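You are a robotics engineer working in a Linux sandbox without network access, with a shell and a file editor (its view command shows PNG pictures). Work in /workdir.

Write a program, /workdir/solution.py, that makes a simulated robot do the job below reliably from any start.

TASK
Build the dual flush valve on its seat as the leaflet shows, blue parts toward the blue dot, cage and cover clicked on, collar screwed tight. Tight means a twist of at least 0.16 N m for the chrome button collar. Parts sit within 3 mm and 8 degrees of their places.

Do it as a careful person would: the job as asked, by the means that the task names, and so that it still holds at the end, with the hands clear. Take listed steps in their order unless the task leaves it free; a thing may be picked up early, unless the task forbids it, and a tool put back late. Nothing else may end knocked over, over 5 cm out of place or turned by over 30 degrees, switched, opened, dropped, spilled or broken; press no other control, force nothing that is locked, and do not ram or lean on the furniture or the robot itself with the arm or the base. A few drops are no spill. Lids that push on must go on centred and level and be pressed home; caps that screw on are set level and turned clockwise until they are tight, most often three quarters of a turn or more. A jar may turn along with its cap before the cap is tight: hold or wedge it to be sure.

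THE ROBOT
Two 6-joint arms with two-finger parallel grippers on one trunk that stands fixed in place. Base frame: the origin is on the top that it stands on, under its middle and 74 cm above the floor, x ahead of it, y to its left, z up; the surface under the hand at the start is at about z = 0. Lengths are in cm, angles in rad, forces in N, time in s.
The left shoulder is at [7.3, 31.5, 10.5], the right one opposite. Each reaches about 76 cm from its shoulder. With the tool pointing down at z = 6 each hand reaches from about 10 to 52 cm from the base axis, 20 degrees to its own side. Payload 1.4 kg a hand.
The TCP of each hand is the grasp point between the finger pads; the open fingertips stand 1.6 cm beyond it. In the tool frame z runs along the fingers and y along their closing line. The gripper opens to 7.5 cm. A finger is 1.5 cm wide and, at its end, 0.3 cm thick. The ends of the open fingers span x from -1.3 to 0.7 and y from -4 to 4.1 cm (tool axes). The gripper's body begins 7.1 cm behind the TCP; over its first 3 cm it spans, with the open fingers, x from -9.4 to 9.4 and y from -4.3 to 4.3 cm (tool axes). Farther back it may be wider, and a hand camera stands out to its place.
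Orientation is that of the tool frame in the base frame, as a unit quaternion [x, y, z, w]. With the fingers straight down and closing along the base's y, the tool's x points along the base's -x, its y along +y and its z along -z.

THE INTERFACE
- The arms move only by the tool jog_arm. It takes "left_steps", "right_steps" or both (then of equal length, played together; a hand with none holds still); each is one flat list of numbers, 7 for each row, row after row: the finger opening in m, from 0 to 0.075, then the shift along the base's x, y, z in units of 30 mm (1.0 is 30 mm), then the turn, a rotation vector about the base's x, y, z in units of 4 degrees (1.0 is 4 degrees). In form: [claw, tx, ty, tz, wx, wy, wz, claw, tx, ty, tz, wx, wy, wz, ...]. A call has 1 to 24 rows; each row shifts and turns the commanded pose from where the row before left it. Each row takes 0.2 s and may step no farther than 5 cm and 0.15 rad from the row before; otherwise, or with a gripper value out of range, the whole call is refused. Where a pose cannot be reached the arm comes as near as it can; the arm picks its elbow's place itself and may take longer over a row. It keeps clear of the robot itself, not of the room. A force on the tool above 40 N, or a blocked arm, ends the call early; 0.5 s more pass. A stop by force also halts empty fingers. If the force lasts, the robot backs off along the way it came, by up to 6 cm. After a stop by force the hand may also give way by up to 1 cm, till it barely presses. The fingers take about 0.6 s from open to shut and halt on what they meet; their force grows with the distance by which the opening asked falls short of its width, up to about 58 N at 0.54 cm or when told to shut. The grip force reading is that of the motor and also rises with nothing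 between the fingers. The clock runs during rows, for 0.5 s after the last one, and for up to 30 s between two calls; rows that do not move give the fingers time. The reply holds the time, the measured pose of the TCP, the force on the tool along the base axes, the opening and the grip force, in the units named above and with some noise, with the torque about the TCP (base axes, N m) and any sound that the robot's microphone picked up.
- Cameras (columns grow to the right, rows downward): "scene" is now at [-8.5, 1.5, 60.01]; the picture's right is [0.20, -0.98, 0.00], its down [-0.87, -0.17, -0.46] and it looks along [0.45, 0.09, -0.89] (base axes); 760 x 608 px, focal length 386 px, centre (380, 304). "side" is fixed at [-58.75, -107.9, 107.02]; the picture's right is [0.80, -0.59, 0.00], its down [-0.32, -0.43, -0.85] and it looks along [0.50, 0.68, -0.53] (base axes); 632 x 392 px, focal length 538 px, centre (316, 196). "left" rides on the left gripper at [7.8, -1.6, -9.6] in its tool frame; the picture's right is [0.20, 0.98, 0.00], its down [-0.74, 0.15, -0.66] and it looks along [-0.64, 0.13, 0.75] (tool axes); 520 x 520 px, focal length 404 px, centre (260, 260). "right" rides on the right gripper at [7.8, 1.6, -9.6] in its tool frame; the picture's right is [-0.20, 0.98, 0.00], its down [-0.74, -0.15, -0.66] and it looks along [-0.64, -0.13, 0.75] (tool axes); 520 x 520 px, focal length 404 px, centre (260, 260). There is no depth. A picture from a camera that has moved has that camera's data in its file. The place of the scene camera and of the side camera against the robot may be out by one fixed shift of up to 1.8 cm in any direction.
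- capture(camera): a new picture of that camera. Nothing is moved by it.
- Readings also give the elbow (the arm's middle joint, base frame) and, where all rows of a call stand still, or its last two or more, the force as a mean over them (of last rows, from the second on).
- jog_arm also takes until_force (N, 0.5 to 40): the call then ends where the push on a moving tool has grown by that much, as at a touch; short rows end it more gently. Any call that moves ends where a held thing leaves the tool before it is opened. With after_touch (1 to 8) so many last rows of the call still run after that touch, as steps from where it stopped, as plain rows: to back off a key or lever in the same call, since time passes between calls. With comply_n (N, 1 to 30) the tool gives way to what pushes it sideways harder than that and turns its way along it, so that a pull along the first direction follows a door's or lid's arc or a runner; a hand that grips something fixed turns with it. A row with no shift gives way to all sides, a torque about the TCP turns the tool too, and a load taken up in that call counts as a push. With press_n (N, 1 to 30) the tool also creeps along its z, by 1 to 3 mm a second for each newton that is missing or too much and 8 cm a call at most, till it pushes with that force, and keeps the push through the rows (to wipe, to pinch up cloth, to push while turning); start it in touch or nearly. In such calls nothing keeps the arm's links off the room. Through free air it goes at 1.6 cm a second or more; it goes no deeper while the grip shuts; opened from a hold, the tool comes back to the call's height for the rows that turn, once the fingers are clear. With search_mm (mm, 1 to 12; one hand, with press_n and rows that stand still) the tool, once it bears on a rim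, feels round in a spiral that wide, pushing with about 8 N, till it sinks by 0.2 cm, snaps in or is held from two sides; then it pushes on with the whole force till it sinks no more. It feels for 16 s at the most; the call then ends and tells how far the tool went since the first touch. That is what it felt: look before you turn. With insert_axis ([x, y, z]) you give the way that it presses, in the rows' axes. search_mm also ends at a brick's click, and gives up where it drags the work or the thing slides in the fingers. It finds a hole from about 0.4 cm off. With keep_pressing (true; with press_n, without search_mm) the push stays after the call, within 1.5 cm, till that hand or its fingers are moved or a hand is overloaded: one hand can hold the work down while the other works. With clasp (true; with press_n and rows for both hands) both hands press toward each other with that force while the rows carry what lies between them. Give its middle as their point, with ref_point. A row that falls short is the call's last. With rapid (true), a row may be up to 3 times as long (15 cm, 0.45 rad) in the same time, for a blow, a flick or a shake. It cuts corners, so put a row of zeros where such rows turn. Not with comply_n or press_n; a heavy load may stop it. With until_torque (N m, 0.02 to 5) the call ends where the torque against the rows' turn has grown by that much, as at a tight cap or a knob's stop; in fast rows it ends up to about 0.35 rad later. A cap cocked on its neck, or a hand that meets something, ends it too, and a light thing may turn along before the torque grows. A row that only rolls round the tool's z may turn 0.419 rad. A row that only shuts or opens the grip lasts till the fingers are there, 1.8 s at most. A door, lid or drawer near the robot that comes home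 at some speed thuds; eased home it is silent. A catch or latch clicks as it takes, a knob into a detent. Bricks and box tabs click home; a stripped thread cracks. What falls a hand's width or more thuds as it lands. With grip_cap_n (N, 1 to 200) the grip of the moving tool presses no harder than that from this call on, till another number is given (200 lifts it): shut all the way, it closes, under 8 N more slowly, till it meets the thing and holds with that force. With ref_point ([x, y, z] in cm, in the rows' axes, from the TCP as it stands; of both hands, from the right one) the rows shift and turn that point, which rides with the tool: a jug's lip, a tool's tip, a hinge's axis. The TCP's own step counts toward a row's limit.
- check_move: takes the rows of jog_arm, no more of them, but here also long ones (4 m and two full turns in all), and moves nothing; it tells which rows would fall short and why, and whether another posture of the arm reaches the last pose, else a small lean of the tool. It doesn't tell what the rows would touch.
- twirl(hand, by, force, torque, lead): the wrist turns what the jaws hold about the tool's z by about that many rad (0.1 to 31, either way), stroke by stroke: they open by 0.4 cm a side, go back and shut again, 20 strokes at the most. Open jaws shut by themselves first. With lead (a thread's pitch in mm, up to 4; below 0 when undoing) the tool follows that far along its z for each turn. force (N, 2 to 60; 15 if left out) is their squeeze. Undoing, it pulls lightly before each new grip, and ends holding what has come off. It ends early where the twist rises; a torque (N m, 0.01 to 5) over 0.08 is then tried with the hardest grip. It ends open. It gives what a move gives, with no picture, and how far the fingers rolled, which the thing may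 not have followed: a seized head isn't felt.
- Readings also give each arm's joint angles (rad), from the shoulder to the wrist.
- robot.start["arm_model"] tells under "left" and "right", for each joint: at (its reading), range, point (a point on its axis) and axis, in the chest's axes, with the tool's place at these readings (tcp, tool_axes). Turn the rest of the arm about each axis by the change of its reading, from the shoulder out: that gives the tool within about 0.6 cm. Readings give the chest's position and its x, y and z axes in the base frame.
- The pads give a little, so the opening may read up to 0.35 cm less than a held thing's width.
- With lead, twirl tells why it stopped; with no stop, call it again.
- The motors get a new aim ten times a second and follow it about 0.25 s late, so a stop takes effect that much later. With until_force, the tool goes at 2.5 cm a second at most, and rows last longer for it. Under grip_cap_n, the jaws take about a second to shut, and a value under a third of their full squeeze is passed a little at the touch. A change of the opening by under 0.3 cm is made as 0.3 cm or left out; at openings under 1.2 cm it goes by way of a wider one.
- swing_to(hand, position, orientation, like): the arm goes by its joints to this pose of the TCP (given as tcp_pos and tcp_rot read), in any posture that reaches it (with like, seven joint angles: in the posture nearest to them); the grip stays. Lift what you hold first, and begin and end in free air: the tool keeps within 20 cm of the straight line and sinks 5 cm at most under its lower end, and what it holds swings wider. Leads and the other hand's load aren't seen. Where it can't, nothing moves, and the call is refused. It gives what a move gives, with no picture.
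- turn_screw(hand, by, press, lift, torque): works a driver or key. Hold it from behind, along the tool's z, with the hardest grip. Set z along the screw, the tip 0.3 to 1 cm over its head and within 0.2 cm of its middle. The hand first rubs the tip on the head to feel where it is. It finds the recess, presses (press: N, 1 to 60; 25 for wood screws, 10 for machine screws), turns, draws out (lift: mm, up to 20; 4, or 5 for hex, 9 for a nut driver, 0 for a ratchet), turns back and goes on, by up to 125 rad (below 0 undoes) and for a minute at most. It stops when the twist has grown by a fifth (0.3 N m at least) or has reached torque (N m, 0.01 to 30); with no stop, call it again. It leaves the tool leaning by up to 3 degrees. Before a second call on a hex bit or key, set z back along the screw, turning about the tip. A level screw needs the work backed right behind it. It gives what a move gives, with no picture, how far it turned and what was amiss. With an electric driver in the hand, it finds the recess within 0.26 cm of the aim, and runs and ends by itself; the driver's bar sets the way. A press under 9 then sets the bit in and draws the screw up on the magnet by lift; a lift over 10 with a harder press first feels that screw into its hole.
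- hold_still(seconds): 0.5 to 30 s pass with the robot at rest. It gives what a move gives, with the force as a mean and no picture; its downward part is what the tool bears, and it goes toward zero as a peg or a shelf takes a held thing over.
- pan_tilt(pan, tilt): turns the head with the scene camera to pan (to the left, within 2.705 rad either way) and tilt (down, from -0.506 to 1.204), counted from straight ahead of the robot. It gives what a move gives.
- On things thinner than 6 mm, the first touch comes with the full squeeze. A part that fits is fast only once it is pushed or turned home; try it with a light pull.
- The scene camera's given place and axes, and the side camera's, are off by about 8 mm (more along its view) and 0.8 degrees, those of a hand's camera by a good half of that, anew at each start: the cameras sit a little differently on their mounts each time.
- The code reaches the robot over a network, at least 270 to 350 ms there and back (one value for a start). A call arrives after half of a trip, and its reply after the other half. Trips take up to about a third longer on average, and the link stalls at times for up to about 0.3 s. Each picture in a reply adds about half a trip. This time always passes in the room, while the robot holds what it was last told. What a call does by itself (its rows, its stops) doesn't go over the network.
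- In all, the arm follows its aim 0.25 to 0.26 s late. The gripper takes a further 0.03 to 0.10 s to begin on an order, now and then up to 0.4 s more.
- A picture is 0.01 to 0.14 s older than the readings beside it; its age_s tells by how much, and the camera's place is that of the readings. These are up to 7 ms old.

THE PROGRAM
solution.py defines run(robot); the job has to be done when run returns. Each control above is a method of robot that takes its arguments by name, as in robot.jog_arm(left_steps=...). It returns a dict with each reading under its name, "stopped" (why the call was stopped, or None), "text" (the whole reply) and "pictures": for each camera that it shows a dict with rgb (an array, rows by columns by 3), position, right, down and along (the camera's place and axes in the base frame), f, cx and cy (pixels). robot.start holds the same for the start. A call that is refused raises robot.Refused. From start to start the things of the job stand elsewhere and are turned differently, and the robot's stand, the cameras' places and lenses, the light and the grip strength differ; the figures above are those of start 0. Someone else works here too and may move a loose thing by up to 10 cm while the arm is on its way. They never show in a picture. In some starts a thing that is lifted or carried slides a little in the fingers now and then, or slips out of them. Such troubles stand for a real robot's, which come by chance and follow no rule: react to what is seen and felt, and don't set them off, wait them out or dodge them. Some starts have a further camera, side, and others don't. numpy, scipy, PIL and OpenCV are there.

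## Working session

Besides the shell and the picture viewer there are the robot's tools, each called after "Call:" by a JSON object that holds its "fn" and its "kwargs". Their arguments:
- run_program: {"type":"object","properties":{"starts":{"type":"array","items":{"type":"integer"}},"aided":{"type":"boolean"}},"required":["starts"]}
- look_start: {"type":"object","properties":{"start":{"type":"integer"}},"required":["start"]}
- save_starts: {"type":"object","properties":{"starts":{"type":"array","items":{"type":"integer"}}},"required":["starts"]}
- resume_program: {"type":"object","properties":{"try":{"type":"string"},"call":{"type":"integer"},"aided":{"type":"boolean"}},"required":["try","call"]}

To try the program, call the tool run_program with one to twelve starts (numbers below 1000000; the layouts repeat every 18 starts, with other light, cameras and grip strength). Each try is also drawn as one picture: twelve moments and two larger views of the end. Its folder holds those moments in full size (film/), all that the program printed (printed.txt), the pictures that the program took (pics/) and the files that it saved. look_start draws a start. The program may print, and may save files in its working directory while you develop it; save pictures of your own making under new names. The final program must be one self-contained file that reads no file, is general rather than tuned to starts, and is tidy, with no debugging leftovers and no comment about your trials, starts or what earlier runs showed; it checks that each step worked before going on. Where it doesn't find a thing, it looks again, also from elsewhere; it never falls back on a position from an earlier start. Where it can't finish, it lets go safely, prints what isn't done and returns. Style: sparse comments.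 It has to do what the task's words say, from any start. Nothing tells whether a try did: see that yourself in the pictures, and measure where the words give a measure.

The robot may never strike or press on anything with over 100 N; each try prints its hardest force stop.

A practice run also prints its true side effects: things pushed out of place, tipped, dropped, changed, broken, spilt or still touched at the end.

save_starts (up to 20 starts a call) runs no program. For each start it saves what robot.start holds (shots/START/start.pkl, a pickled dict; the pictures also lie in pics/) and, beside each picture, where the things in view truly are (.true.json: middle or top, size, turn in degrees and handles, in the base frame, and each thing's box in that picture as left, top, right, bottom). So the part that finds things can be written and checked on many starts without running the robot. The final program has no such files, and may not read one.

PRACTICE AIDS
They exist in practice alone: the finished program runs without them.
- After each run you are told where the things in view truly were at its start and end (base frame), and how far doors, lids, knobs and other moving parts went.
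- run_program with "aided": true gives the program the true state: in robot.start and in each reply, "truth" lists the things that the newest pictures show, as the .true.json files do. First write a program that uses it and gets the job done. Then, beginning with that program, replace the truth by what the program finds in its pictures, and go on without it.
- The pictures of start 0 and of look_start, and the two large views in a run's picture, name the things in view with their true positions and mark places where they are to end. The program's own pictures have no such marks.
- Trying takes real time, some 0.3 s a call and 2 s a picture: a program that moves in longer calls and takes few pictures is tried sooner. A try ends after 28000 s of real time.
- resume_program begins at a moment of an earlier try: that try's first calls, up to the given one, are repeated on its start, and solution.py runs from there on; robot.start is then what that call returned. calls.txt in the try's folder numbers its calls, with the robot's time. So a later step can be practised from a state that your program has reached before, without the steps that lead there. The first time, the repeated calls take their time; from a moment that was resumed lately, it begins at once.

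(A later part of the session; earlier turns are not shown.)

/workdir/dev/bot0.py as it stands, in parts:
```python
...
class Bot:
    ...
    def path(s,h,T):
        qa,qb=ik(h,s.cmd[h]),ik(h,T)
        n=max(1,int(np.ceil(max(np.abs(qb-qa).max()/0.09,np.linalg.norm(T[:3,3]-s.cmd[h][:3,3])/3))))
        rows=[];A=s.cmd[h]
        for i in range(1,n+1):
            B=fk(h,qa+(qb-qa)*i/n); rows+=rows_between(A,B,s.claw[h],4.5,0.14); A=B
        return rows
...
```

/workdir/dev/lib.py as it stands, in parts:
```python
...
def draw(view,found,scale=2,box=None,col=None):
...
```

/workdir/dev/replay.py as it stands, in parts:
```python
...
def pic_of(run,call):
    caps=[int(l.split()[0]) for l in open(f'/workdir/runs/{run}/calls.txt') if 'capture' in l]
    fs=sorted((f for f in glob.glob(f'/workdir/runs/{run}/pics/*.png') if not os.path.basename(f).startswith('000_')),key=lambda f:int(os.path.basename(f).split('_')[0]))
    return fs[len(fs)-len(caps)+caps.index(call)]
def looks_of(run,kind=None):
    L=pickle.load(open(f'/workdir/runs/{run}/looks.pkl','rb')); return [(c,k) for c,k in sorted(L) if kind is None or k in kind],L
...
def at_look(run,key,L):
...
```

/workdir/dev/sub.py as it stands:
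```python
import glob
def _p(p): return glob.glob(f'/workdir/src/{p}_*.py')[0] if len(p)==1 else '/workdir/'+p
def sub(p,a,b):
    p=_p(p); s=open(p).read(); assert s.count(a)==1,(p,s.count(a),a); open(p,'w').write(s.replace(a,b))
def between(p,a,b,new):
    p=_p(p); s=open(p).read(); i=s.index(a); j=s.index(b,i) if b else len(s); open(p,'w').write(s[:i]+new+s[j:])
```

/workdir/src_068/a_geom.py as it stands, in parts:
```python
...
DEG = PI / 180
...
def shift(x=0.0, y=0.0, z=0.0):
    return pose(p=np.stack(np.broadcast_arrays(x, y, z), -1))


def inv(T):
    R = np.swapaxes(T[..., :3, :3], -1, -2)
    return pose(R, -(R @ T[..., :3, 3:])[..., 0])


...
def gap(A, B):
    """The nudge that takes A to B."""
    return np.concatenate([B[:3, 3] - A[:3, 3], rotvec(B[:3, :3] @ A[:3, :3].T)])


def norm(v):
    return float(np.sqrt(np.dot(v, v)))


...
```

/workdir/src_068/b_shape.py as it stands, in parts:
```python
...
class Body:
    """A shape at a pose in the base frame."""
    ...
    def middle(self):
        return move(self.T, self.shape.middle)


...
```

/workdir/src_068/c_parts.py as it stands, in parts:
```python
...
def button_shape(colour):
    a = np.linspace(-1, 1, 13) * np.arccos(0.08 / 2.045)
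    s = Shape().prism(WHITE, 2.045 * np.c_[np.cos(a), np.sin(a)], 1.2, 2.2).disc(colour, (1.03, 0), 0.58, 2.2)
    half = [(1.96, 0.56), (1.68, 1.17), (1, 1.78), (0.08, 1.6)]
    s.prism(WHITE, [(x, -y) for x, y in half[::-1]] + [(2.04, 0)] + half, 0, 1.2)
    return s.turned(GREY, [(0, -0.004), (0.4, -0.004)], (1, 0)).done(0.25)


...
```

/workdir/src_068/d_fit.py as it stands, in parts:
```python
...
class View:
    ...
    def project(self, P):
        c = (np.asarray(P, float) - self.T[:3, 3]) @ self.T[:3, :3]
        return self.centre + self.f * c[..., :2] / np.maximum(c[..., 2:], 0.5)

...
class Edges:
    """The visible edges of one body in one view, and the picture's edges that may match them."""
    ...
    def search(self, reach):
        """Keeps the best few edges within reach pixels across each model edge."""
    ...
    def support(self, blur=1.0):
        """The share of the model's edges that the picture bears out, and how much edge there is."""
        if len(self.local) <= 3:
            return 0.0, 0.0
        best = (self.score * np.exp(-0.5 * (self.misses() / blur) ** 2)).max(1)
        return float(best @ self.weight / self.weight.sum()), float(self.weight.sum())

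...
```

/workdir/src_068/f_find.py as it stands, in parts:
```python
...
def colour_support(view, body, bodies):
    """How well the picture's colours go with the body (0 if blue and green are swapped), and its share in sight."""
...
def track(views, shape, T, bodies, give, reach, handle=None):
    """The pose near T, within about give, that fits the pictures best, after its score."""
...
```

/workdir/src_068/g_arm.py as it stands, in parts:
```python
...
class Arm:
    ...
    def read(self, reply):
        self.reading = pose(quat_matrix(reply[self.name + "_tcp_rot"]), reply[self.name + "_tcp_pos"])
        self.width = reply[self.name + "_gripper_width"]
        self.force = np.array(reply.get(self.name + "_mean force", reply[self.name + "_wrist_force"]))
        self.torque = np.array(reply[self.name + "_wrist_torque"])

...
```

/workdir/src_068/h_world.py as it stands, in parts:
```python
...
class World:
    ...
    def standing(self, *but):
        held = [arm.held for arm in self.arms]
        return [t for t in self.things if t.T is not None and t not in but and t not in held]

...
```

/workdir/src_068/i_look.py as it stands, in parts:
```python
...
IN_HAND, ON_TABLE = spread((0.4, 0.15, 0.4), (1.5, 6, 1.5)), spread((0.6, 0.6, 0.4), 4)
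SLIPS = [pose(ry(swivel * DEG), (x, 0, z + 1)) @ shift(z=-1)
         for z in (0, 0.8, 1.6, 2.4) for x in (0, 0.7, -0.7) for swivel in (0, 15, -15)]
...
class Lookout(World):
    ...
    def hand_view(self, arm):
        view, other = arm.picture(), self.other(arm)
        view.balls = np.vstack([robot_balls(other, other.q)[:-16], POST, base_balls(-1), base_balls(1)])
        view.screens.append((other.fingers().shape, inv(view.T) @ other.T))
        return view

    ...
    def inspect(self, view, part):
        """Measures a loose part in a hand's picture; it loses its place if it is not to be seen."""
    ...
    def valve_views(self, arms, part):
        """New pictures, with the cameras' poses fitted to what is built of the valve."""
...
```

View /workdir/v/b.jpg

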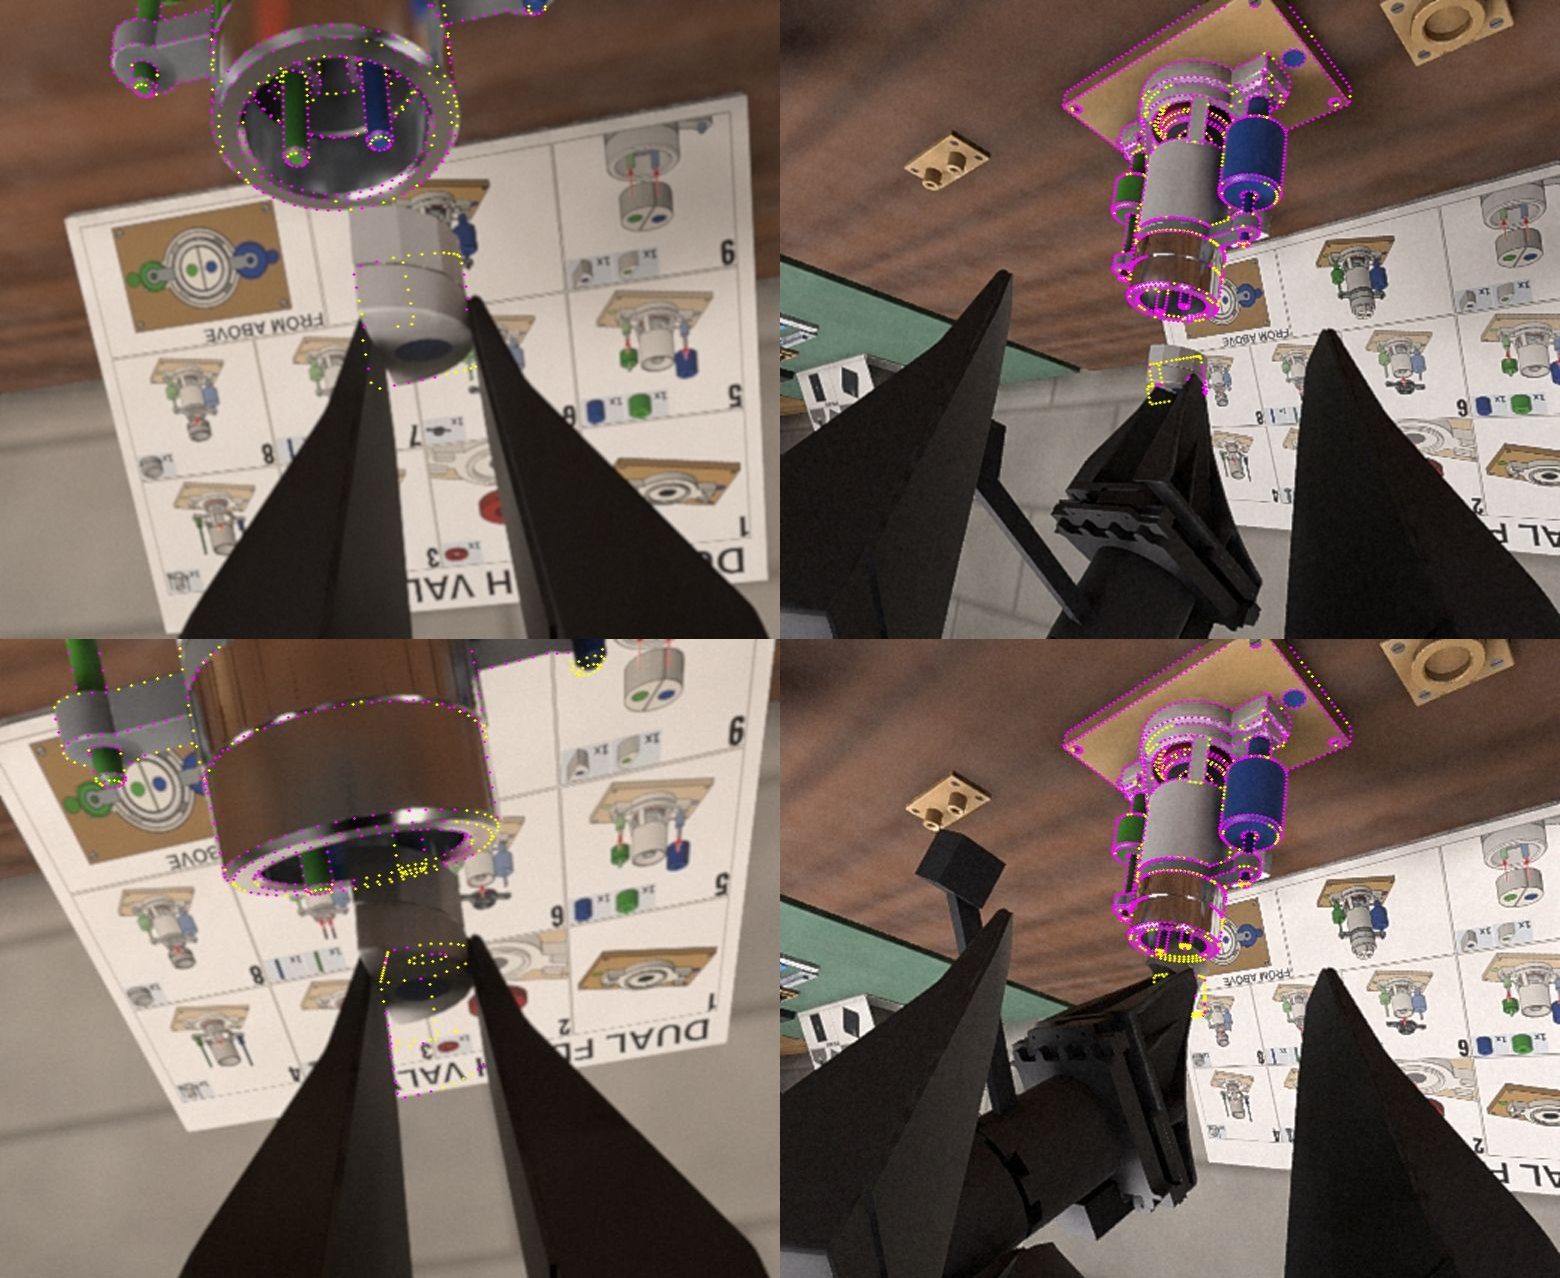

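View /workdir/v/a.jpg

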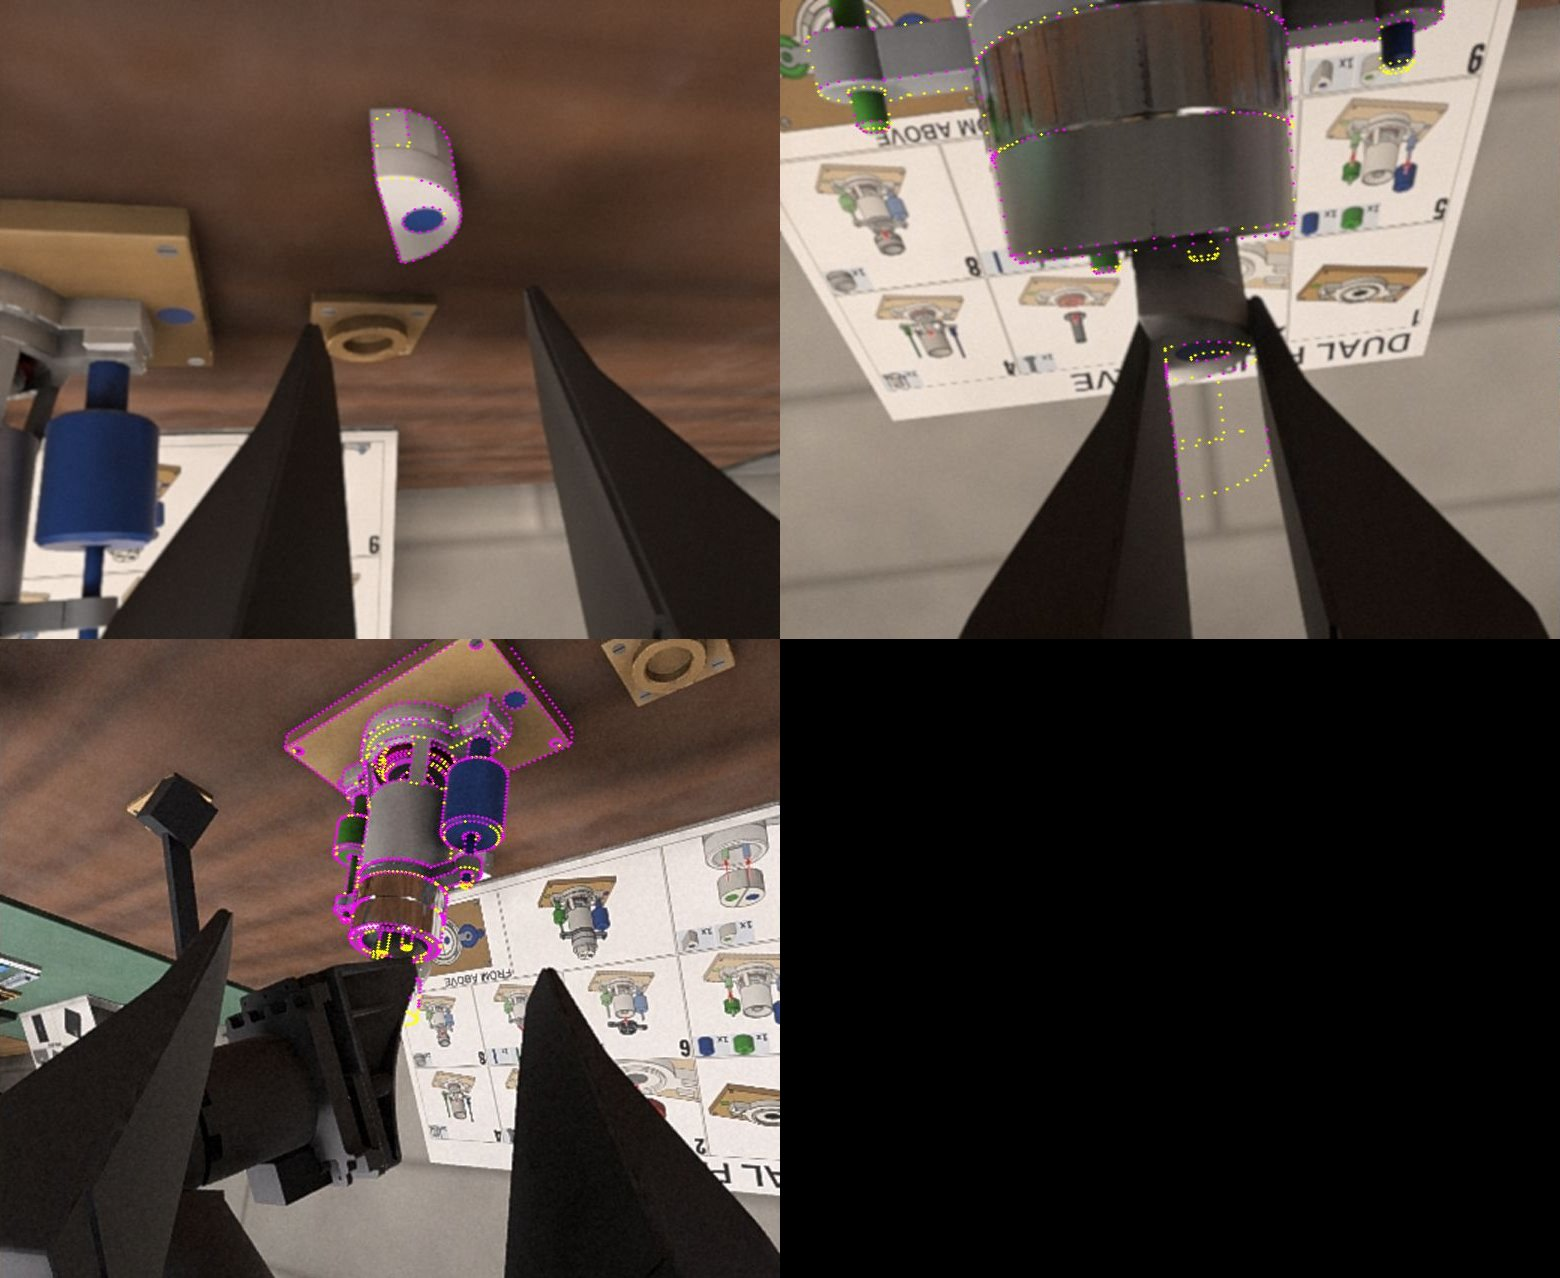

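```bash
cd /workdir && cat > dev/t63.py <<'EOF'
exec(open('/workdir/dev/replay.py').read())
run='068_start110'
keys,L=looks_of(run,['sight_held'])
key=[k for k in keys if k[0]==481][0]
job,a=at_look(run,key,L); arm=a[0]; part=arm.held
part.T=arm.T@arm.grip
views,ties,built,bodies=job.valve_views([arm]+a[1],part)
tool=views[0].T@inv(arm.mount); ims=[]
print([v.bias for v in views], arm.match)
for slip in SLIPS:
    grip=slip@arm.grip
    score,T=track(views,part.shape,tool@grip,job.standing(),IN_HAND,16,inv(grip))
    b=Body(part.shape,T); bs=job.standing()+[b]
    es=[Edges(v,b,bs) for v in views]
    for e in es:
        if len(e.local)>3: e.search(2.5)
    d=gap(arm.grip@shift(*part.shape.middle),inv(tool)@T@shift(*part.shape.middle))
    print('%.2f'%score,(d[:3]*10).round(1),(d[3:]/DEG).round(1),[np.round(e.support(),2) for e in es],[np.round(colour_support(v,b,bs),2) for v in views])
    if slip is SLIPS[0]:
        ims+=[draw(v,es,5) for v in views]
        b0=Body(part.shape,tool@arm.grip); bs=job.standing()+[b0]; es=[Edges(v,b0,bs) for v in views]
        for e in es: e.search(2.5)
        print('prior',[np.round(e.support(),2) for e in es],[np.round(colour_support(v,b0,bs),2) for v in views])
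        ims+=[draw(v,es,5) for v in views]
cv2.imwrite('/workdir/v/a.jpg',np.hstack([cv2.copyMakeBorder(i,0,max(x.shape[0] for x in ims)-i.shape[0],0,5,0) for i in ims]))
EOF
python3 dev/t63.py
```

```text
[array([-0.03, -0.04,  4.42]), array([-0.08, -0.11,  4.39])] 1.0
0.26 [-0.6 -0.2  2.3] [1.9 0.7 0.5] [array([ 0.3, 56.4]), array([ 0.42, 27.5 ])] [array([0.46, 0.99]), array([0.56, 0.84])]
prior [array([ 0.12, 53.18]), array([ 0.28, 28.45])] [array([0.46, 0.99]), array([0.54, 0.83])]
0.26 [ 1.1 -0.2  2.3] [3.2 8.6 0.3] [array([ 0.26, 51.73]), array([ 0.37, 28.28])] [array([0.5, 1. ]), array([0.58, 0.88])]
0.26 [-0.7 -0.2  2.3] [2.  0.4 0.2] [array([ 0.3 , 55.84]), array([ 0.41, 28.21])] [array([0.46, 0.99]), array([0.54, 0.84])]
0.17 [ 5.5 -0.1 -0.9] [ 1.5 -0.7  3.5] [array([ 0.22, 65.08]), array([ 0.16, 32.77])] [array([0.42, 0.99]), array([0.43, 0.92])]
0.26 [ 1.2 -0.1  2. ] [3.  8.  0.2] [array([ 0.25, 52.22]), array([ 0.37, 28.79])] [array([0.51, 1.  ]), array([0.58, 0.88])]
0.16 [ 3.6 -0.4  1.4] [ -0.5 -13.5   1.4] [array([ 0.24, 68.26]), array([ 0.18, 33.59])] [array([0.37, 0.99]), array([0.39, 0.88])]
0.17 [-10.3   0.5  -1.9] [ 1.2 -3.8 -0.3] [array([ 0.16, 56.48]), array([ 0.1 , 21.34])] [array([0.39, 0.97]), array([0.73, 0.62])]
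0.35 [-3.3  0.2 -2.3] [ 0.7 20.8 -0.8] [array([ 0.26, 28.03]), array([ 0.17, 24.  ])] [array([0.83, 0.98]), array([0.73, 0.79])]
0.16 [-6.4  0.2 -0.2] [  0.5 -21.   -1.2] [array([ 0.19, 65.92]), array([ 0.18, 24.73])] [array([0.36, 0.99]), array([0.5 , 0.69])]
0.26 [-0.9 -0.2  2.5] [1.7 0.7 0.5] [array([ 0.3 , 56.38]), array([ 0.42, 27.71])] [array([0.46, 0.99]), array([0.56, 0.84])]
0.26 [ 2.8 -0.1  4.9] [ 0.7 15.4  0.5] [array([ 0.24, 52.14]), array([ 0.29, 29.91])] [array([0.51, 0.99]), array([0.63, 0.95])]
0.15 [-0.2 -0.2  6.9] [  1.2 -13.7  -0.2] [array([ 0.18, 59.76]), array([ 0.17, 29.39])] [array([0.37, 0.99]), array([0.43, 0.86])]
0.19 [ 3.7 -0.1  1. ] [1.6 5.1 0.9] [array([ 0.22, 56.38]), array([ 0.19, 29.79])] [array([0.45, 0.99]), array([0.49, 0.9 ])]
0.27 [ 2.9 -0.2  5.4] [ 0.9 16.8  0.3] [array([ 0.25, 50.72]), array([ 0.28, 30.1 ])] [array([0.53, 0.99]), array([0.66, 0.96])]
0.14 [ 1.6 -0.3  6.7] [  1.9 -11.3  -0.4] [array([ 0.18, 64.44]), array([ 0.13, 30.61])] [array([0.37, 0.99]), array([0.42, 0.88])]
0.26 [-0.9 -0.2  2.6] [1.6 0.7 0.6] [array([ 0.3 , 55.45]), array([ 0.42, 27.7 ])] [array([0.46, 0.99]), array([0.58, 0.84])]
0.27 [ 0.9 -0.2  3.6] [ 1.3 15.8  0. ] [array([ 0.23, 49.18]), array([ 0.28, 29.07])] [array([0.56, 0.99]), array([0.68, 0.92])]
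0.26 [-1.1 -0.2  2.7] [ 1.8 -0.2  0.2] [array([ 0.3 , 55.64]), array([ 0.43, 27.74])] [array([0.47, 0.99]), array([0.57, 0.83])]
0.16 [ 2.4 -0.3 11. ] [ 0.9 -2.5 -0.4] [array([ 0.2 , 61.71]), array([ 0.19, 30.84])] [array([0.4, 1. ]), array([0.45, 0.94])]
0.28 [ 2.9 -0.2  5.5] [ 0.8 17.1  0.2] [array([ 0.25, 50.65]), array([ 0.3 , 28.48])] [array([0.54, 0.99]), array([0.7 , 0.96])]
0.13 [ 0.3 -0.7  9.7] [  2.1 -15.3  -0.5] [array([ 0.14, 63.97]), array([ 0.22, 30.  ])] [array([0.35, 0.99]), array([0.42, 0.88])]
0.16 [ 2.4 -0.3 11. ] [ 1.  -2.5 -0.2] [array([ 0.19, 61.37]), array([ 0.19, 30.83])] [array([0.4, 1. ]), array([0.45, 0.94])]
0.20 [ 4.5 -0.3  9. ] [ 0.7 16.5  0.2] [array([ 0.16, 52.22]), array([ 0.15, 31.01])] [array([0.52, 1.  ]), array([0.59, 0.99])]
0.13 [ 1.5 -0.7 10.9] [  2.  -15.6  -0.7] [array([ 0.14, 64.97]), array([ 0.19, 30.83])] [array([0.35, 1.  ]), array([0.4, 0.9])]
0.27 [-1.1 -0.2  2.7] [1.1 0.5 1.4] [array([ 0.32, 56.21]), array([ 0.44, 28.37])] [array([0.46, 0.99]), array([0.58, 0.84])]
0.29 [ 1.1 -0.3  3.4] [ 0.5 16.6  0.5] [array([ 0.22, 47.62]), array([ 0.28, 23.55])] [array([0.6 , 0.99]), array([0.7 , 0.92])]
0.26 [-1.8 -0.1  2.6] [ 1.3 -3.7 -0.3] [array([ 0.3 , 58.48]), array([ 0.47, 28.78])] [array([0.44, 0.99]), array([0.54, 0.82])]
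0.14 [-0.4 -0.6 16.9] [-0.1 -1.6 -2.1] [array([ 0.16, 61.21]), array([ 0.12, 28.78])] [array([0.41, 1.  ]), array([0.43, 0.98])]
0.15 [-1.2 -0.7 20.9] [-0.   9.4 -2.8] [array([ 0.12, 55.88]), array([ 0.12, 30.17])] [array([0.45, 1.  ]), array([0.48, 1.  ])]
0.12 [-6.1 -1.8 26.3] [  0.2 -20.7  -2.4] [array([ 0.11, 63.89]), array([ 0.2 , 28.04])] [array([0.35, 1.  ]), array([0.35, 0.99])]
0.12 [ 7.3  4.4 28.6] [-1.2  3.9  2.4] [array([ 0.09, 70.19]), array([ 0.22, 32.55])] [array([0.35, 1.  ]), array([0.38, 1.  ])]
0.13 [ 9.2  0.2 28.5] [-1.5 15.3 -0.9] [array([ 0.09, 64.79]), array([ 0.19, 36.02])] [array([0.4, 1. ]), array([0.42, 1.  ])]
0.11 [ 2.   4.2 24.9] [ -2.  -15.7   0.8] [array([ 0.11, 70.34]), array([ 0.19, 32.18])] [array([0.34, 1.  ]), array([0.36, 1.  ])]
0.14 [-3.7 -2.4 22.8] [ 1.6 -1.6 -0.8] [array([ 0.17, 60.34]), array([ 0.09, 28.52])] [array([0.41, 1.  ]), array([0.41, 1.  ])]
0.21 [-0.8 -0.7 11.2] [ 0.7 15.8 -0.8] [array([ 0.19, 45.64]), array([ 0.12, 26.85])] [array([0.53, 1.  ]), array([0.66, 0.97])]
0.13 [-6.6 -0.8 27.9] [  1.  -17.6  -1.1] [array([ 0.13, 64.98]), array([ 0.2 , 28.52])] [array([0.36, 1.  ]), array([0.35, 1.  ])]
```

View /workdir/v/a.jpg

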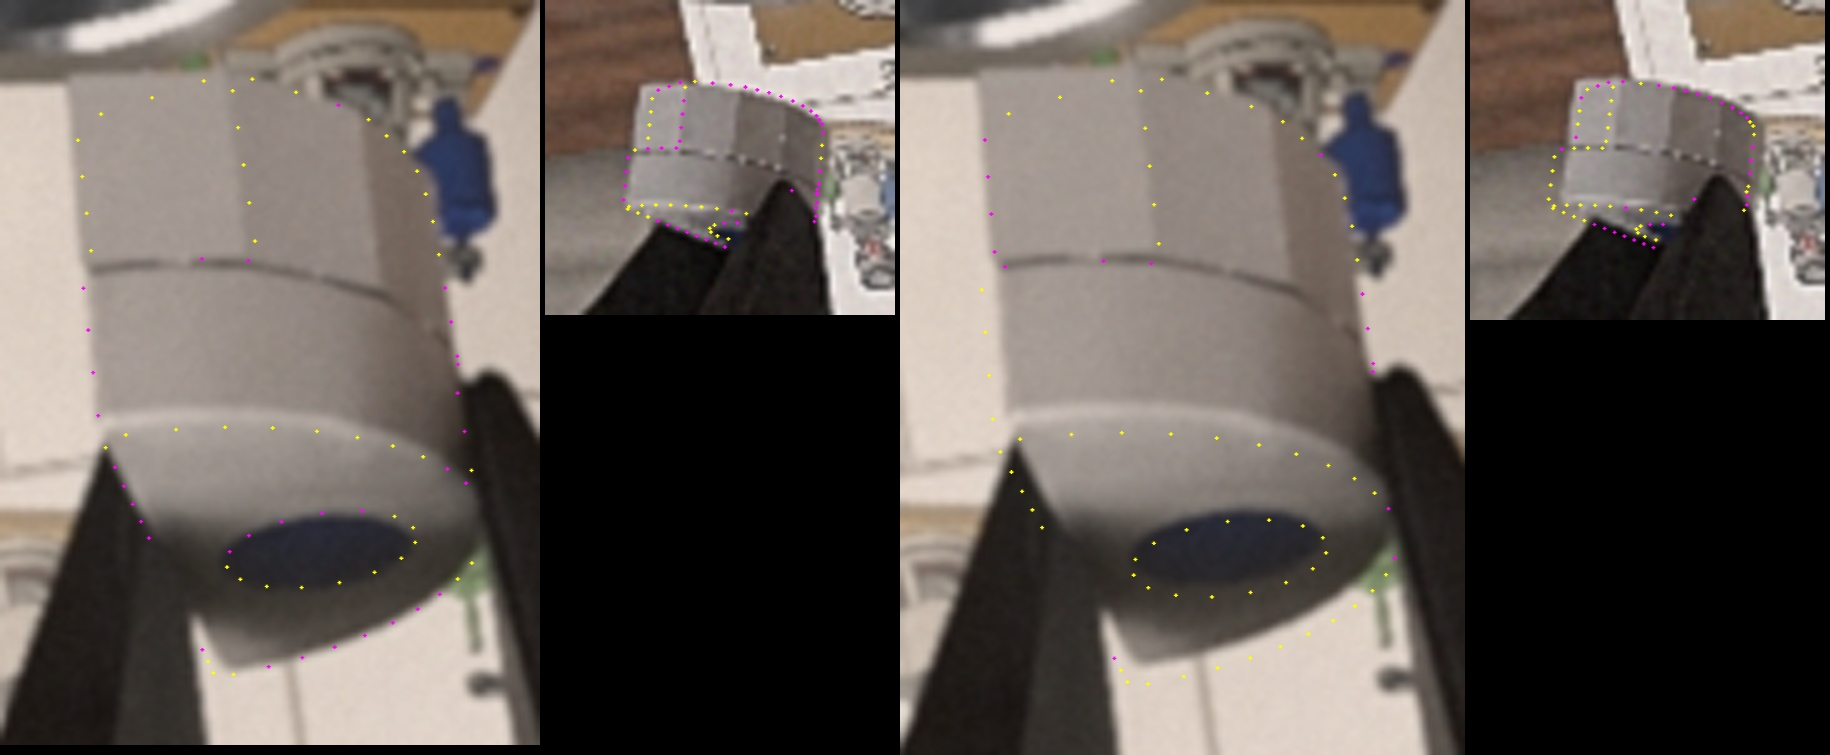

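```bash
cd /workdir && cat > dev/t64.py <<'EOF'
exec(open('/workdir/dev/replay.py').read())
ims=[]
for run in sorted(os.path.basename(r) for r in glob.glob('/workdir/runs/068_*'))[1:9]:
    keys,L=looks_of(run,['inspect'])
    for key in keys:
        job,a=at_look(run,key,L)
        if 'button' not in a[1].name: continue
        f=pic_of(run,key[0]); job.robot.robot.queue=[f]
        v=job.hand_view([x for x in job.arms if x.name in f][0]); job.inspect(v,a[1])
        e=Edges(v,a[1],job.standing()); e.search(2.5)
        c=v.project(a[1].middle()).astype(int)
        im=draw(v,[e],3,box=(c[0]-65,c[1]-65,c[0]+65,c[1]+65)); ims.append(cv2.resize(im,(390,390)))
ims=ims[:16]
while len(ims)%4: ims.append(0*ims[0])
cv2.imwrite('/workdir/v/a.jpg',np.vstack([np.hstack(ims[k:k+4]) for k in range(0,len(ims),4)]))
EOF
python3 dev/t64.py; grep -h "SLIP" runs/0[456]*/log.txt | wc -l
```

```text
370
```

View /workdir/v/a.jpg

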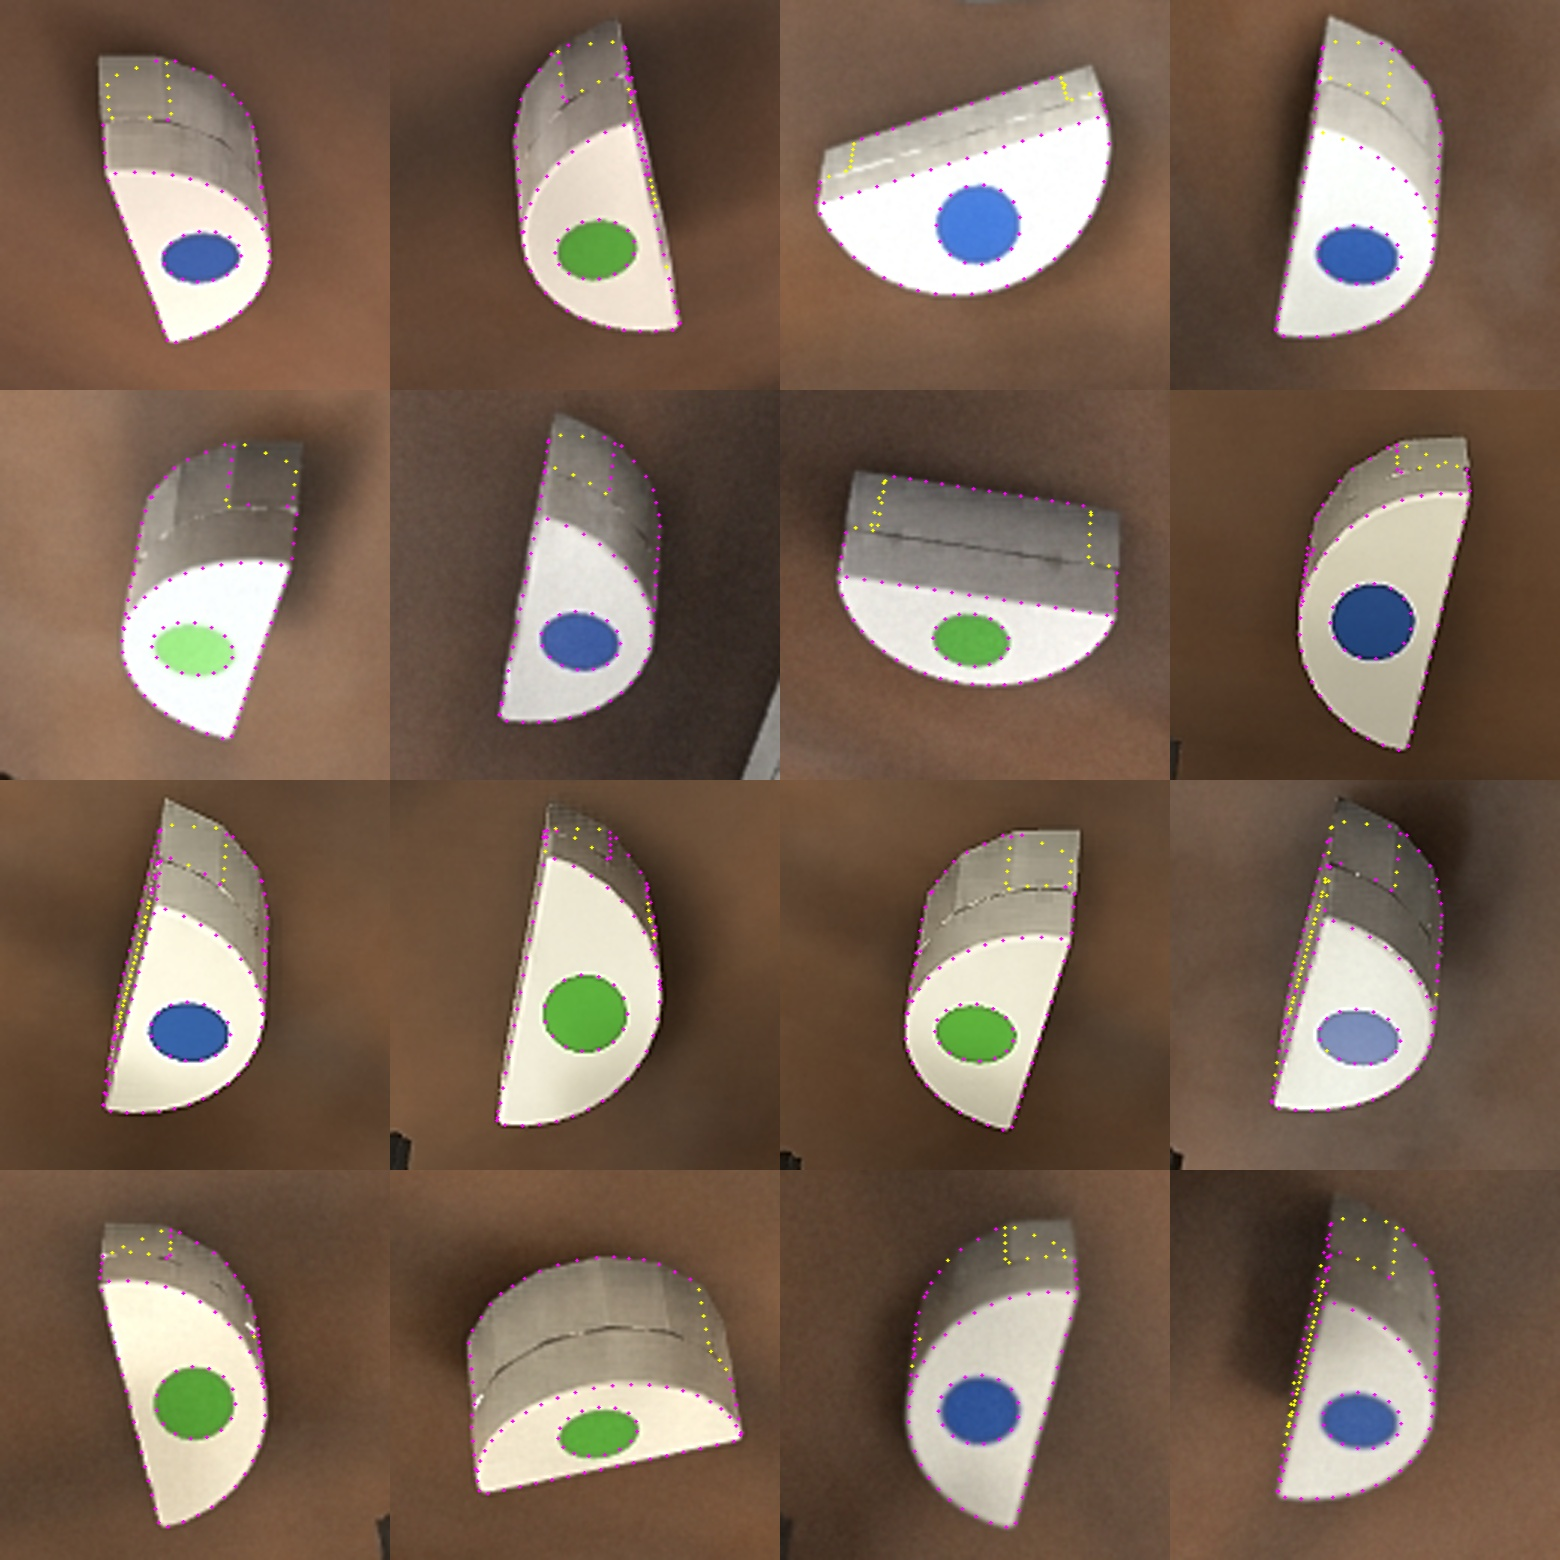

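```bash
cd /workdir && cat > dev/t65.py <<'EOF'
import glob,re,os
import numpy as np
for d in sorted(glob.glob('/workdir/runs/0[4-9]*')):
    if not os.path.exists(d+'/looks.pkl') or os.path.basename(d)<'046': continue
    L=open(d+'/log.txt').read().split('\n')
    for i,l in enumerate(L):
        m=re.match(r'\[(\d+)\] SLIP (.*) (-?[\d.]+) -> (-?[\d.]+) \[(.*)mm (.*)deg\]',l)
        if not m: continue
        t=np.array(m[5].split(),float); r=np.array(m[6].split(),float)
        if np.linalg.norm(t)>4 or np.linalg.norm(r)>7:
            nxt=L[i+1]; own=re.search(r'own (.*) base',nxt)
            later=[x for x in L[i+2:i+40] if 'SLIP '+m[2] in x or 'TROUBLE' in x]
            print(os.path.basename(d),m[1],m[2],m[3],m[4],m[5],'|',m[6],'|',own[1] if own else '-', '|',later[0][:70] if later else '')
EOF
python3 dev/t65.py
```

```text
046_start41 346 blue push rod 0.46 0.48 -4.7 -1.4 7.7 | -0.2 0.8 0.3 | 0.47/18 | [350] SLIP blue push rod 0.44 -> 0.47 [5.1 1.2 -7.8mm 0.8 -1.2 -0.2deg
046_start41 350 blue push rod 0.44 0.47 5.1 1.2 -7.8 | 0.8 -1.2 -0.2 | 0.67/59 0.51/16 | 
046_start42 217 cage 0.35 0.51 0.9 0.0 0.7 | 5.2 -1.0 5.4 | 0.59/358 | 
046_start42 274 cage 0.16 0.19 9.7 -1.4 13.0 | -0.6 -0.9 -0.8 | 0.18/399 | [277] SLIP cage 0.22 -> 0.22 [0.3 -0.1 0.2mm 0.0 0.1 0.0deg]
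046_start42 320 cage 0.18 0.50 -20.6 1.2 13.3 | -2.7 -17.6 -2.6 | - | 
046_start43 113 cage 0.30 0.46 -0.6 -2.4 0.7 | -4.8 -0.5 5.4 | - | [165] TROUBLE the left arm stopped short (the blue float slipped out)
046_start44 340 green push rod 0.39 0.45 -2.7 2.2 13.2 | -0.1 -2.2 -0.1 | 0.61/14 0.00/2 | [344] SLIP green push rod 0.38 -> 0.50 [4.7 -2.1 -11.5mm -0.0 3.4 0.1d
046_start44 344 green push rod 0.38 0.50 4.7 -2.1 -11.5 | -0.0 3.4 0.1 | 0.84/42 0.80/14 | 
046_start55 445 blue button 0.25 0.47 8.7 -0.4 -4.3 | -1.3 14.4 -0.1 | 0.41/32 | [457] SLIP blue button 0.28 -> 0.44 [8.1 -0.5 -6.1mm -0.7 10.7 1.3deg]
046_start55 457 blue button 0.28 0.44 8.1 -0.5 -6.1 | -0.7 10.7 1.3 | 0.39/41 | [459] SLIP blue button 0.28 -> 0.29 [-12.4 1.5 19.0mm 0.5 -5.1 0.2deg]
046_start55 459 blue button 0.28 0.29 -12.4 1.5 19.0 | 0.5 -5.1 0.2 | 0.33/26 | [466] TROUBLE the blue button cannot be lined up
047_start2 454 cage 0.22 0.37 1.8 0.1 3.7 | -3.5 1.2 3.8 | - | 
048_start7 95 lift tube 0.12 0.13 -1.3 0.2 23.0 | -0.0 17.4 -0.1 | - | 
048_start9 220 lift tube 0.41 0.45 -1.9 0.3 10.2 | -0.1 -2.8 -0.0 | 0.51/163 0.49/84 | 
048_start9 762 blue button 0.39 0.43 7.5 -0.3 -4.3 | -0.7 23.9 -1.2 | - | [846] TROUBLE the green button was let go for practice
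049_start15 126 lift tube 0.30 0.42 -3.3 0.9 9.2 | 0.5 -16.3 2.8 | - | [137] TROUBLE the lift tube is not where it was seen
050_start53 336 collar 0.40 0.46 5.2 0.1 14.0 | -0.1 -0.5 0.1 | 0.54/211 0.51/74 | 
050_start59 251 blue float 0.21 0.44 3.9 -0.1 9.6 | -0.0 -0.9 0.0 | 0.48/120 | 
050_start60 455 blue button 0.22 0.24 -1.4 2.1 12.7 | -2.3 23.5 1.4 | - | [479] SLIP blue button 0.22 -> 0.22 [0.3 -0.1 0.7mm 0.1 -0.8 -1.1deg]
052_start65 184 cage 0.18 0.23 -3.4 1.0 11.8 | -3.3 -0.2 2.0 | - | 
052_start66 503 green button 0.23 0.28 5.7 0.0 -8.9 | -0.7 21.4 -0.5 | 0.26/34 | [505] SLIP green button 0.11 -> 0.20 [-6.6 -0.6 -8.8mm 0.1 -7.5 -1.2de
052_start66 505 green button 0.11 0.20 -6.6 -0.6 -8.8 | 0.1 -7.5 -1.2 | 0.38/42 | [507] SLIP green button 0.10 -> 0.53 [-11.2 -3.2 -10.3mm 0.0 -6.7 -0.7
052_start66 507 green button 0.10 0.53 -11.2 -3.2 -10.3 | 0.0 -6.7 -0.7 | 0.55/30 | [511] SLIP green button 0.43 -> 0.46 [-2.5 1.5 2.4mm -0.4 10.9 -0.1deg
052_start66 511 green button 0.43 0.46 -2.5 1.5 2.4 | -0.4 10.9 -0.1 | 0.61/27 | [516] TROUBLE the green button cannot be lined up
052_start66 520 green button 0.02 0.07 10.1 3.8 15.9 | 0.1 -12.0 0.5 | - | [566] TROUBLE the green button does not stay in one place
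052_start68 127 cage 0.14 0.44 1.7 0.9 27.1 | 0.7 -3.7 3.2 | 0.67/386 0.73/276 | 
052_start68 250 blue push rod 0.39 0.41 1.6 0.0 -3.9 | -0.4 -2.1 0.1 | 0.67/42 0.54/15 | [261] SLIP blue push rod 0.46 -> 0.48 [-0.0 0.0 0.0mm -0.0 -0.1 -0.0de
052_start69 106 cage 0.33 0.51 -1.2 -1.2 1.4 | -5.1 -0.4 5.0 | - | 
052_start71 551 blue button 0.30 0.30 -1.8 -0.3 4.5 | -1.8 0.2 -1.7 | - | [568] SLIP blue button 0.23 -> 0.23 [-0.2 -0.2 1.7mm -0.2 -0.7 0.8deg]
052_start73 160 cage 0.21 0.45 5.8 0.2 18.3 | -0.5 -0.3 -1.3 | 0.72/383 0.47/273 | 
053_start79 201 green float 0.04 0.10 -0.7 -0.6 4.0 | -0.4 2.7 0.1 | - | [204] SLIP green float -0.00 -> -0.00 [0.4 0.1 0.8mm 0.0 -1.1 -0.0deg]
053_start82 489 green button 0.31 0.33 4.8 0.0 -0.2 | -0.1 21.0 0.3 | 0.28/29 0.41/16 | [492] SLIP green button 0.27 -> 0.27 [-0.5 0.4 0.4mm -0.5 0.1 1.4deg]
053_start82 494 green button 0.20 0.27 -4.5 -0.5 -2.2 | 0.4 -0.2 0.6 | 0.43/27 0.35/15 | [504] SLIP green button 0.29 -> 0.31 [-0.4 0.0 0.2mm -0.2 0.0 0.6deg]
053_start84 112 lift tube 0.28 0.50 4.1 -0.0 15.3 | 0.0 0.3 0.0 | 0.59/164 0.45/86 | 
054_start96 177 cage 0.27 0.27 3.9 0.9 -3.1 | 3.0 0.8 4.3 | 0.68/363 0.65/273 | 
060_start5008 284 green push rod 0.43 0.47 2.8 0.6 -4.4 | 0.4 3.2 -0.3 | 0.81/56 0.53/17 | 
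060_start5034 139 cage 0.16 0.16 -3.2 -2.9 4.0 | 0.7 -0.6 2.8 | - | 
060_start5085 159 cage 0.19 0.25 0.4 1.8 3.8 | 2.2 0.6 -4.6 | - | 
060_start5085 572 green button 0.20 0.28 3.7 -0.1 3.3 | -0.1 11.8 0.9 | 0.21/41 0.14/40 | [575] SLIP green button 0.20 -> 0.34 [3.9 0.2 1.0mm 0.1 11.4 -1.1deg]
060_start5085 575 green button 0.20 0.34 3.9 0.2 1.0 | 0.1 11.4 -1.1 | 0.37/27 0.17/28 | [578] SLIP green button 0.28 -> 0.29 [-2.3 0.3 1.2mm -0.4 -2.9 0.5deg]
067_start100 453 blue button 0.25 0.26 -2.9 0.1 3.2 | -0.4 -0.7 0.8 | 0.33/71 0.48/33 | [459] SLIP blue button 0.26 -> 0.26 [-0.2 -0.2 0.1mm 0.4 -0.6 -0.3deg]
067_start101 342 green push rod 0.57 0.60 2.2 -0.1 -5.2 | -0.1 -3.9 0.0 | 0.82/56 0.86/16 | 
067_start102 514 green button 0.27 0.29 -2.0 -0.3 4.7 | 1.0 -0.5 -1.4 | 0.38/51 0.37/23 | [518] SLIP green button 0.22 -> 0.25 [-2.5 1.1 1.8mm -1.2 -3.9 1.3deg]
067_start103 448 blue button 0.28 0.30 -1.8 -0.2 3.9 | 0.1 1.1 0.4 | 0.37/67 0.54/35 | [452] SLIP blue button 0.30 -> 0.30 [-0.7 0.3 1.0mm -1.3 0.0 -1.1deg]
067_start107 196 blue float 0.13 0.46 3.8 -0.5 21.1 | 0.8 0.1 -0.3 | 0.62/116 0.58/48 | [196] TROUBLE the left arm cannot reach that far
067_start108 65 washer 0.54 0.58 -1.1 0.0 1.0 | 2.3 -1.6 7.1 | 0.61/147 0.50/42 | 
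068_start110 483 blue button 0.24 0.25 -0.4 0.0 -5.0 | 0.7 20.8 -0.8 | 0.26/27 0.19/26 | [490] SLIP blue button 0.18 -> 0.23 [-9.9 2.0 -4.2mm -0.3 13.2 2.4deg]
068_start110 490 blue button 0.18 0.23 -9.9 2.0 -4.2 | -0.3 13.2 2.4 | 0.30/55 0.11/10 | [504] SLIP blue button 0.27 -> 0.27 [-1.9 0.3 -5.4mm 0.6 -0.8 2.2deg]
068_start110 504 blue button 0.27 0.27 -1.9 0.3 -5.4 | 0.6 -0.8 2.2 | 0.33/60 0.22/8 | [519] TROUBLE the blue button cannot be lined up
068_start110 524 blue button 0.01 0.16 11.1 -5.2 19.1 | 1.4 2.7 -2.8 | - | [566] TROUBLE no grasp brings the blue button to its place
068_start119 162 cage 0.12 0.24 0.9 4.5 11.3 | -3.7 5.2 -0.4 | - | 
068_start120 123 cage 0.12 0.12 -2.4 -3.6 2.2 | 3.0 -0.7 1.4 | - | 
068_start120 494 green button 0.25 0.26 -2.8 -0.1 3.3 | 0.4 -0.8 -1.5 | 0.39/51 0.16/20 | [498] SLIP green button 0.23 -> 0.26 [0.4 0.0 -0.4mm -0.1 0.1 -0.3deg]
```

```bash
cd /workdir/dev && cat > e23.py <<'EOF'
from sub import *
sub('c','(1, 1.78), (0.08, 1.6)]','(1, 1.78), (0.08, 2.04)]')
EOF
python3 e23.py && cd .. && python3 dev/t64.py && cp v/a.jpg v/b.jpg && python3 dev/t63.py | head -12
```

```text
[array([-0.03, -0.04,  4.42]), array([-0.08, -0.11,  4.39])] 1.0
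0.30 [-1.  -0.1  2.6] [0.8 0.7 1.4] [array([ 0.38, 55.51]), array([ 0.58, 27.06])] [array([0.46, 0.99]), array([0.58, 0.85])]
prior [array([ 0.11, 51.98]), array([ 0.31, 26.98])] [array([0.46, 1.  ]), array([0.55, 0.84])]
0.29 [-0.1 -0.   3.4] [1.  7.  1.3] [array([ 0.29, 50.85]), array([ 0.46, 26.12])] [array([0.51, 0.99]), array([0.61, 0.88])]
0.28 [-1.4 -0.1  1.9] [ 1.1 -4.1  0.7] [array([ 0.37, 56.99]), array([ 0.58, 25.65])] [array([0.44, 0.99]), array([0.54, 0.83])]
0.27 [-0.9 -0.1  2.3] [ 1.1 -1.5  1.2] [array([ 0.35, 56.66]), array([ 0.55, 25.51])] [array([0.46, 0.99]), array([0.55, 0.84])]
0.27 [1.1 0.8 2.5] [-0.1  9.6  0. ] [array([ 0.26, 50.78]), array([ 0.38, 29.44])] [array([0.51, 0.99]), array([0.6, 0.9])]
0.15 [0.7 0.  3. ] [  0.5 -17.5   0.9] [array([ 0.2 , 63.71]), array([ 0.21, 29.11])] [array([0.38, 0.99]), array([0.41, 0.85])]
0.17 [-8.6  0.4 -4.6] [ 1.7 -0.3 -1.2] [array([ 0.17, 52.65]), array([ 0.11, 19.45])] [array([0.4 , 0.98]), array([0.71, 0.63])]
0.25 [-5.  -0.  -1.9] [ 1.7 17.9  0.7] [array([ 0.24, 47.65]), array([ 0.19, 21.11])] [array([0.61, 0.99]), array([0.73, 0.77])]
0.19 [-4.5  0.4  0.6] [  1.8 -13.9  -2.6] [array([ 0.24, 59.05]), array([ 0.33, 25.02])] [array([0.39, 0.98]), array([0.53, 0.75])]
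0.30 [-1.  -0.1  2.6] [0.7 0.6 1.4] [array([ 0.38, 55.5 ]), array([ 0.57, 27.99])] [array([0.46, 0.99]), array([0.58, 0.85])]
```

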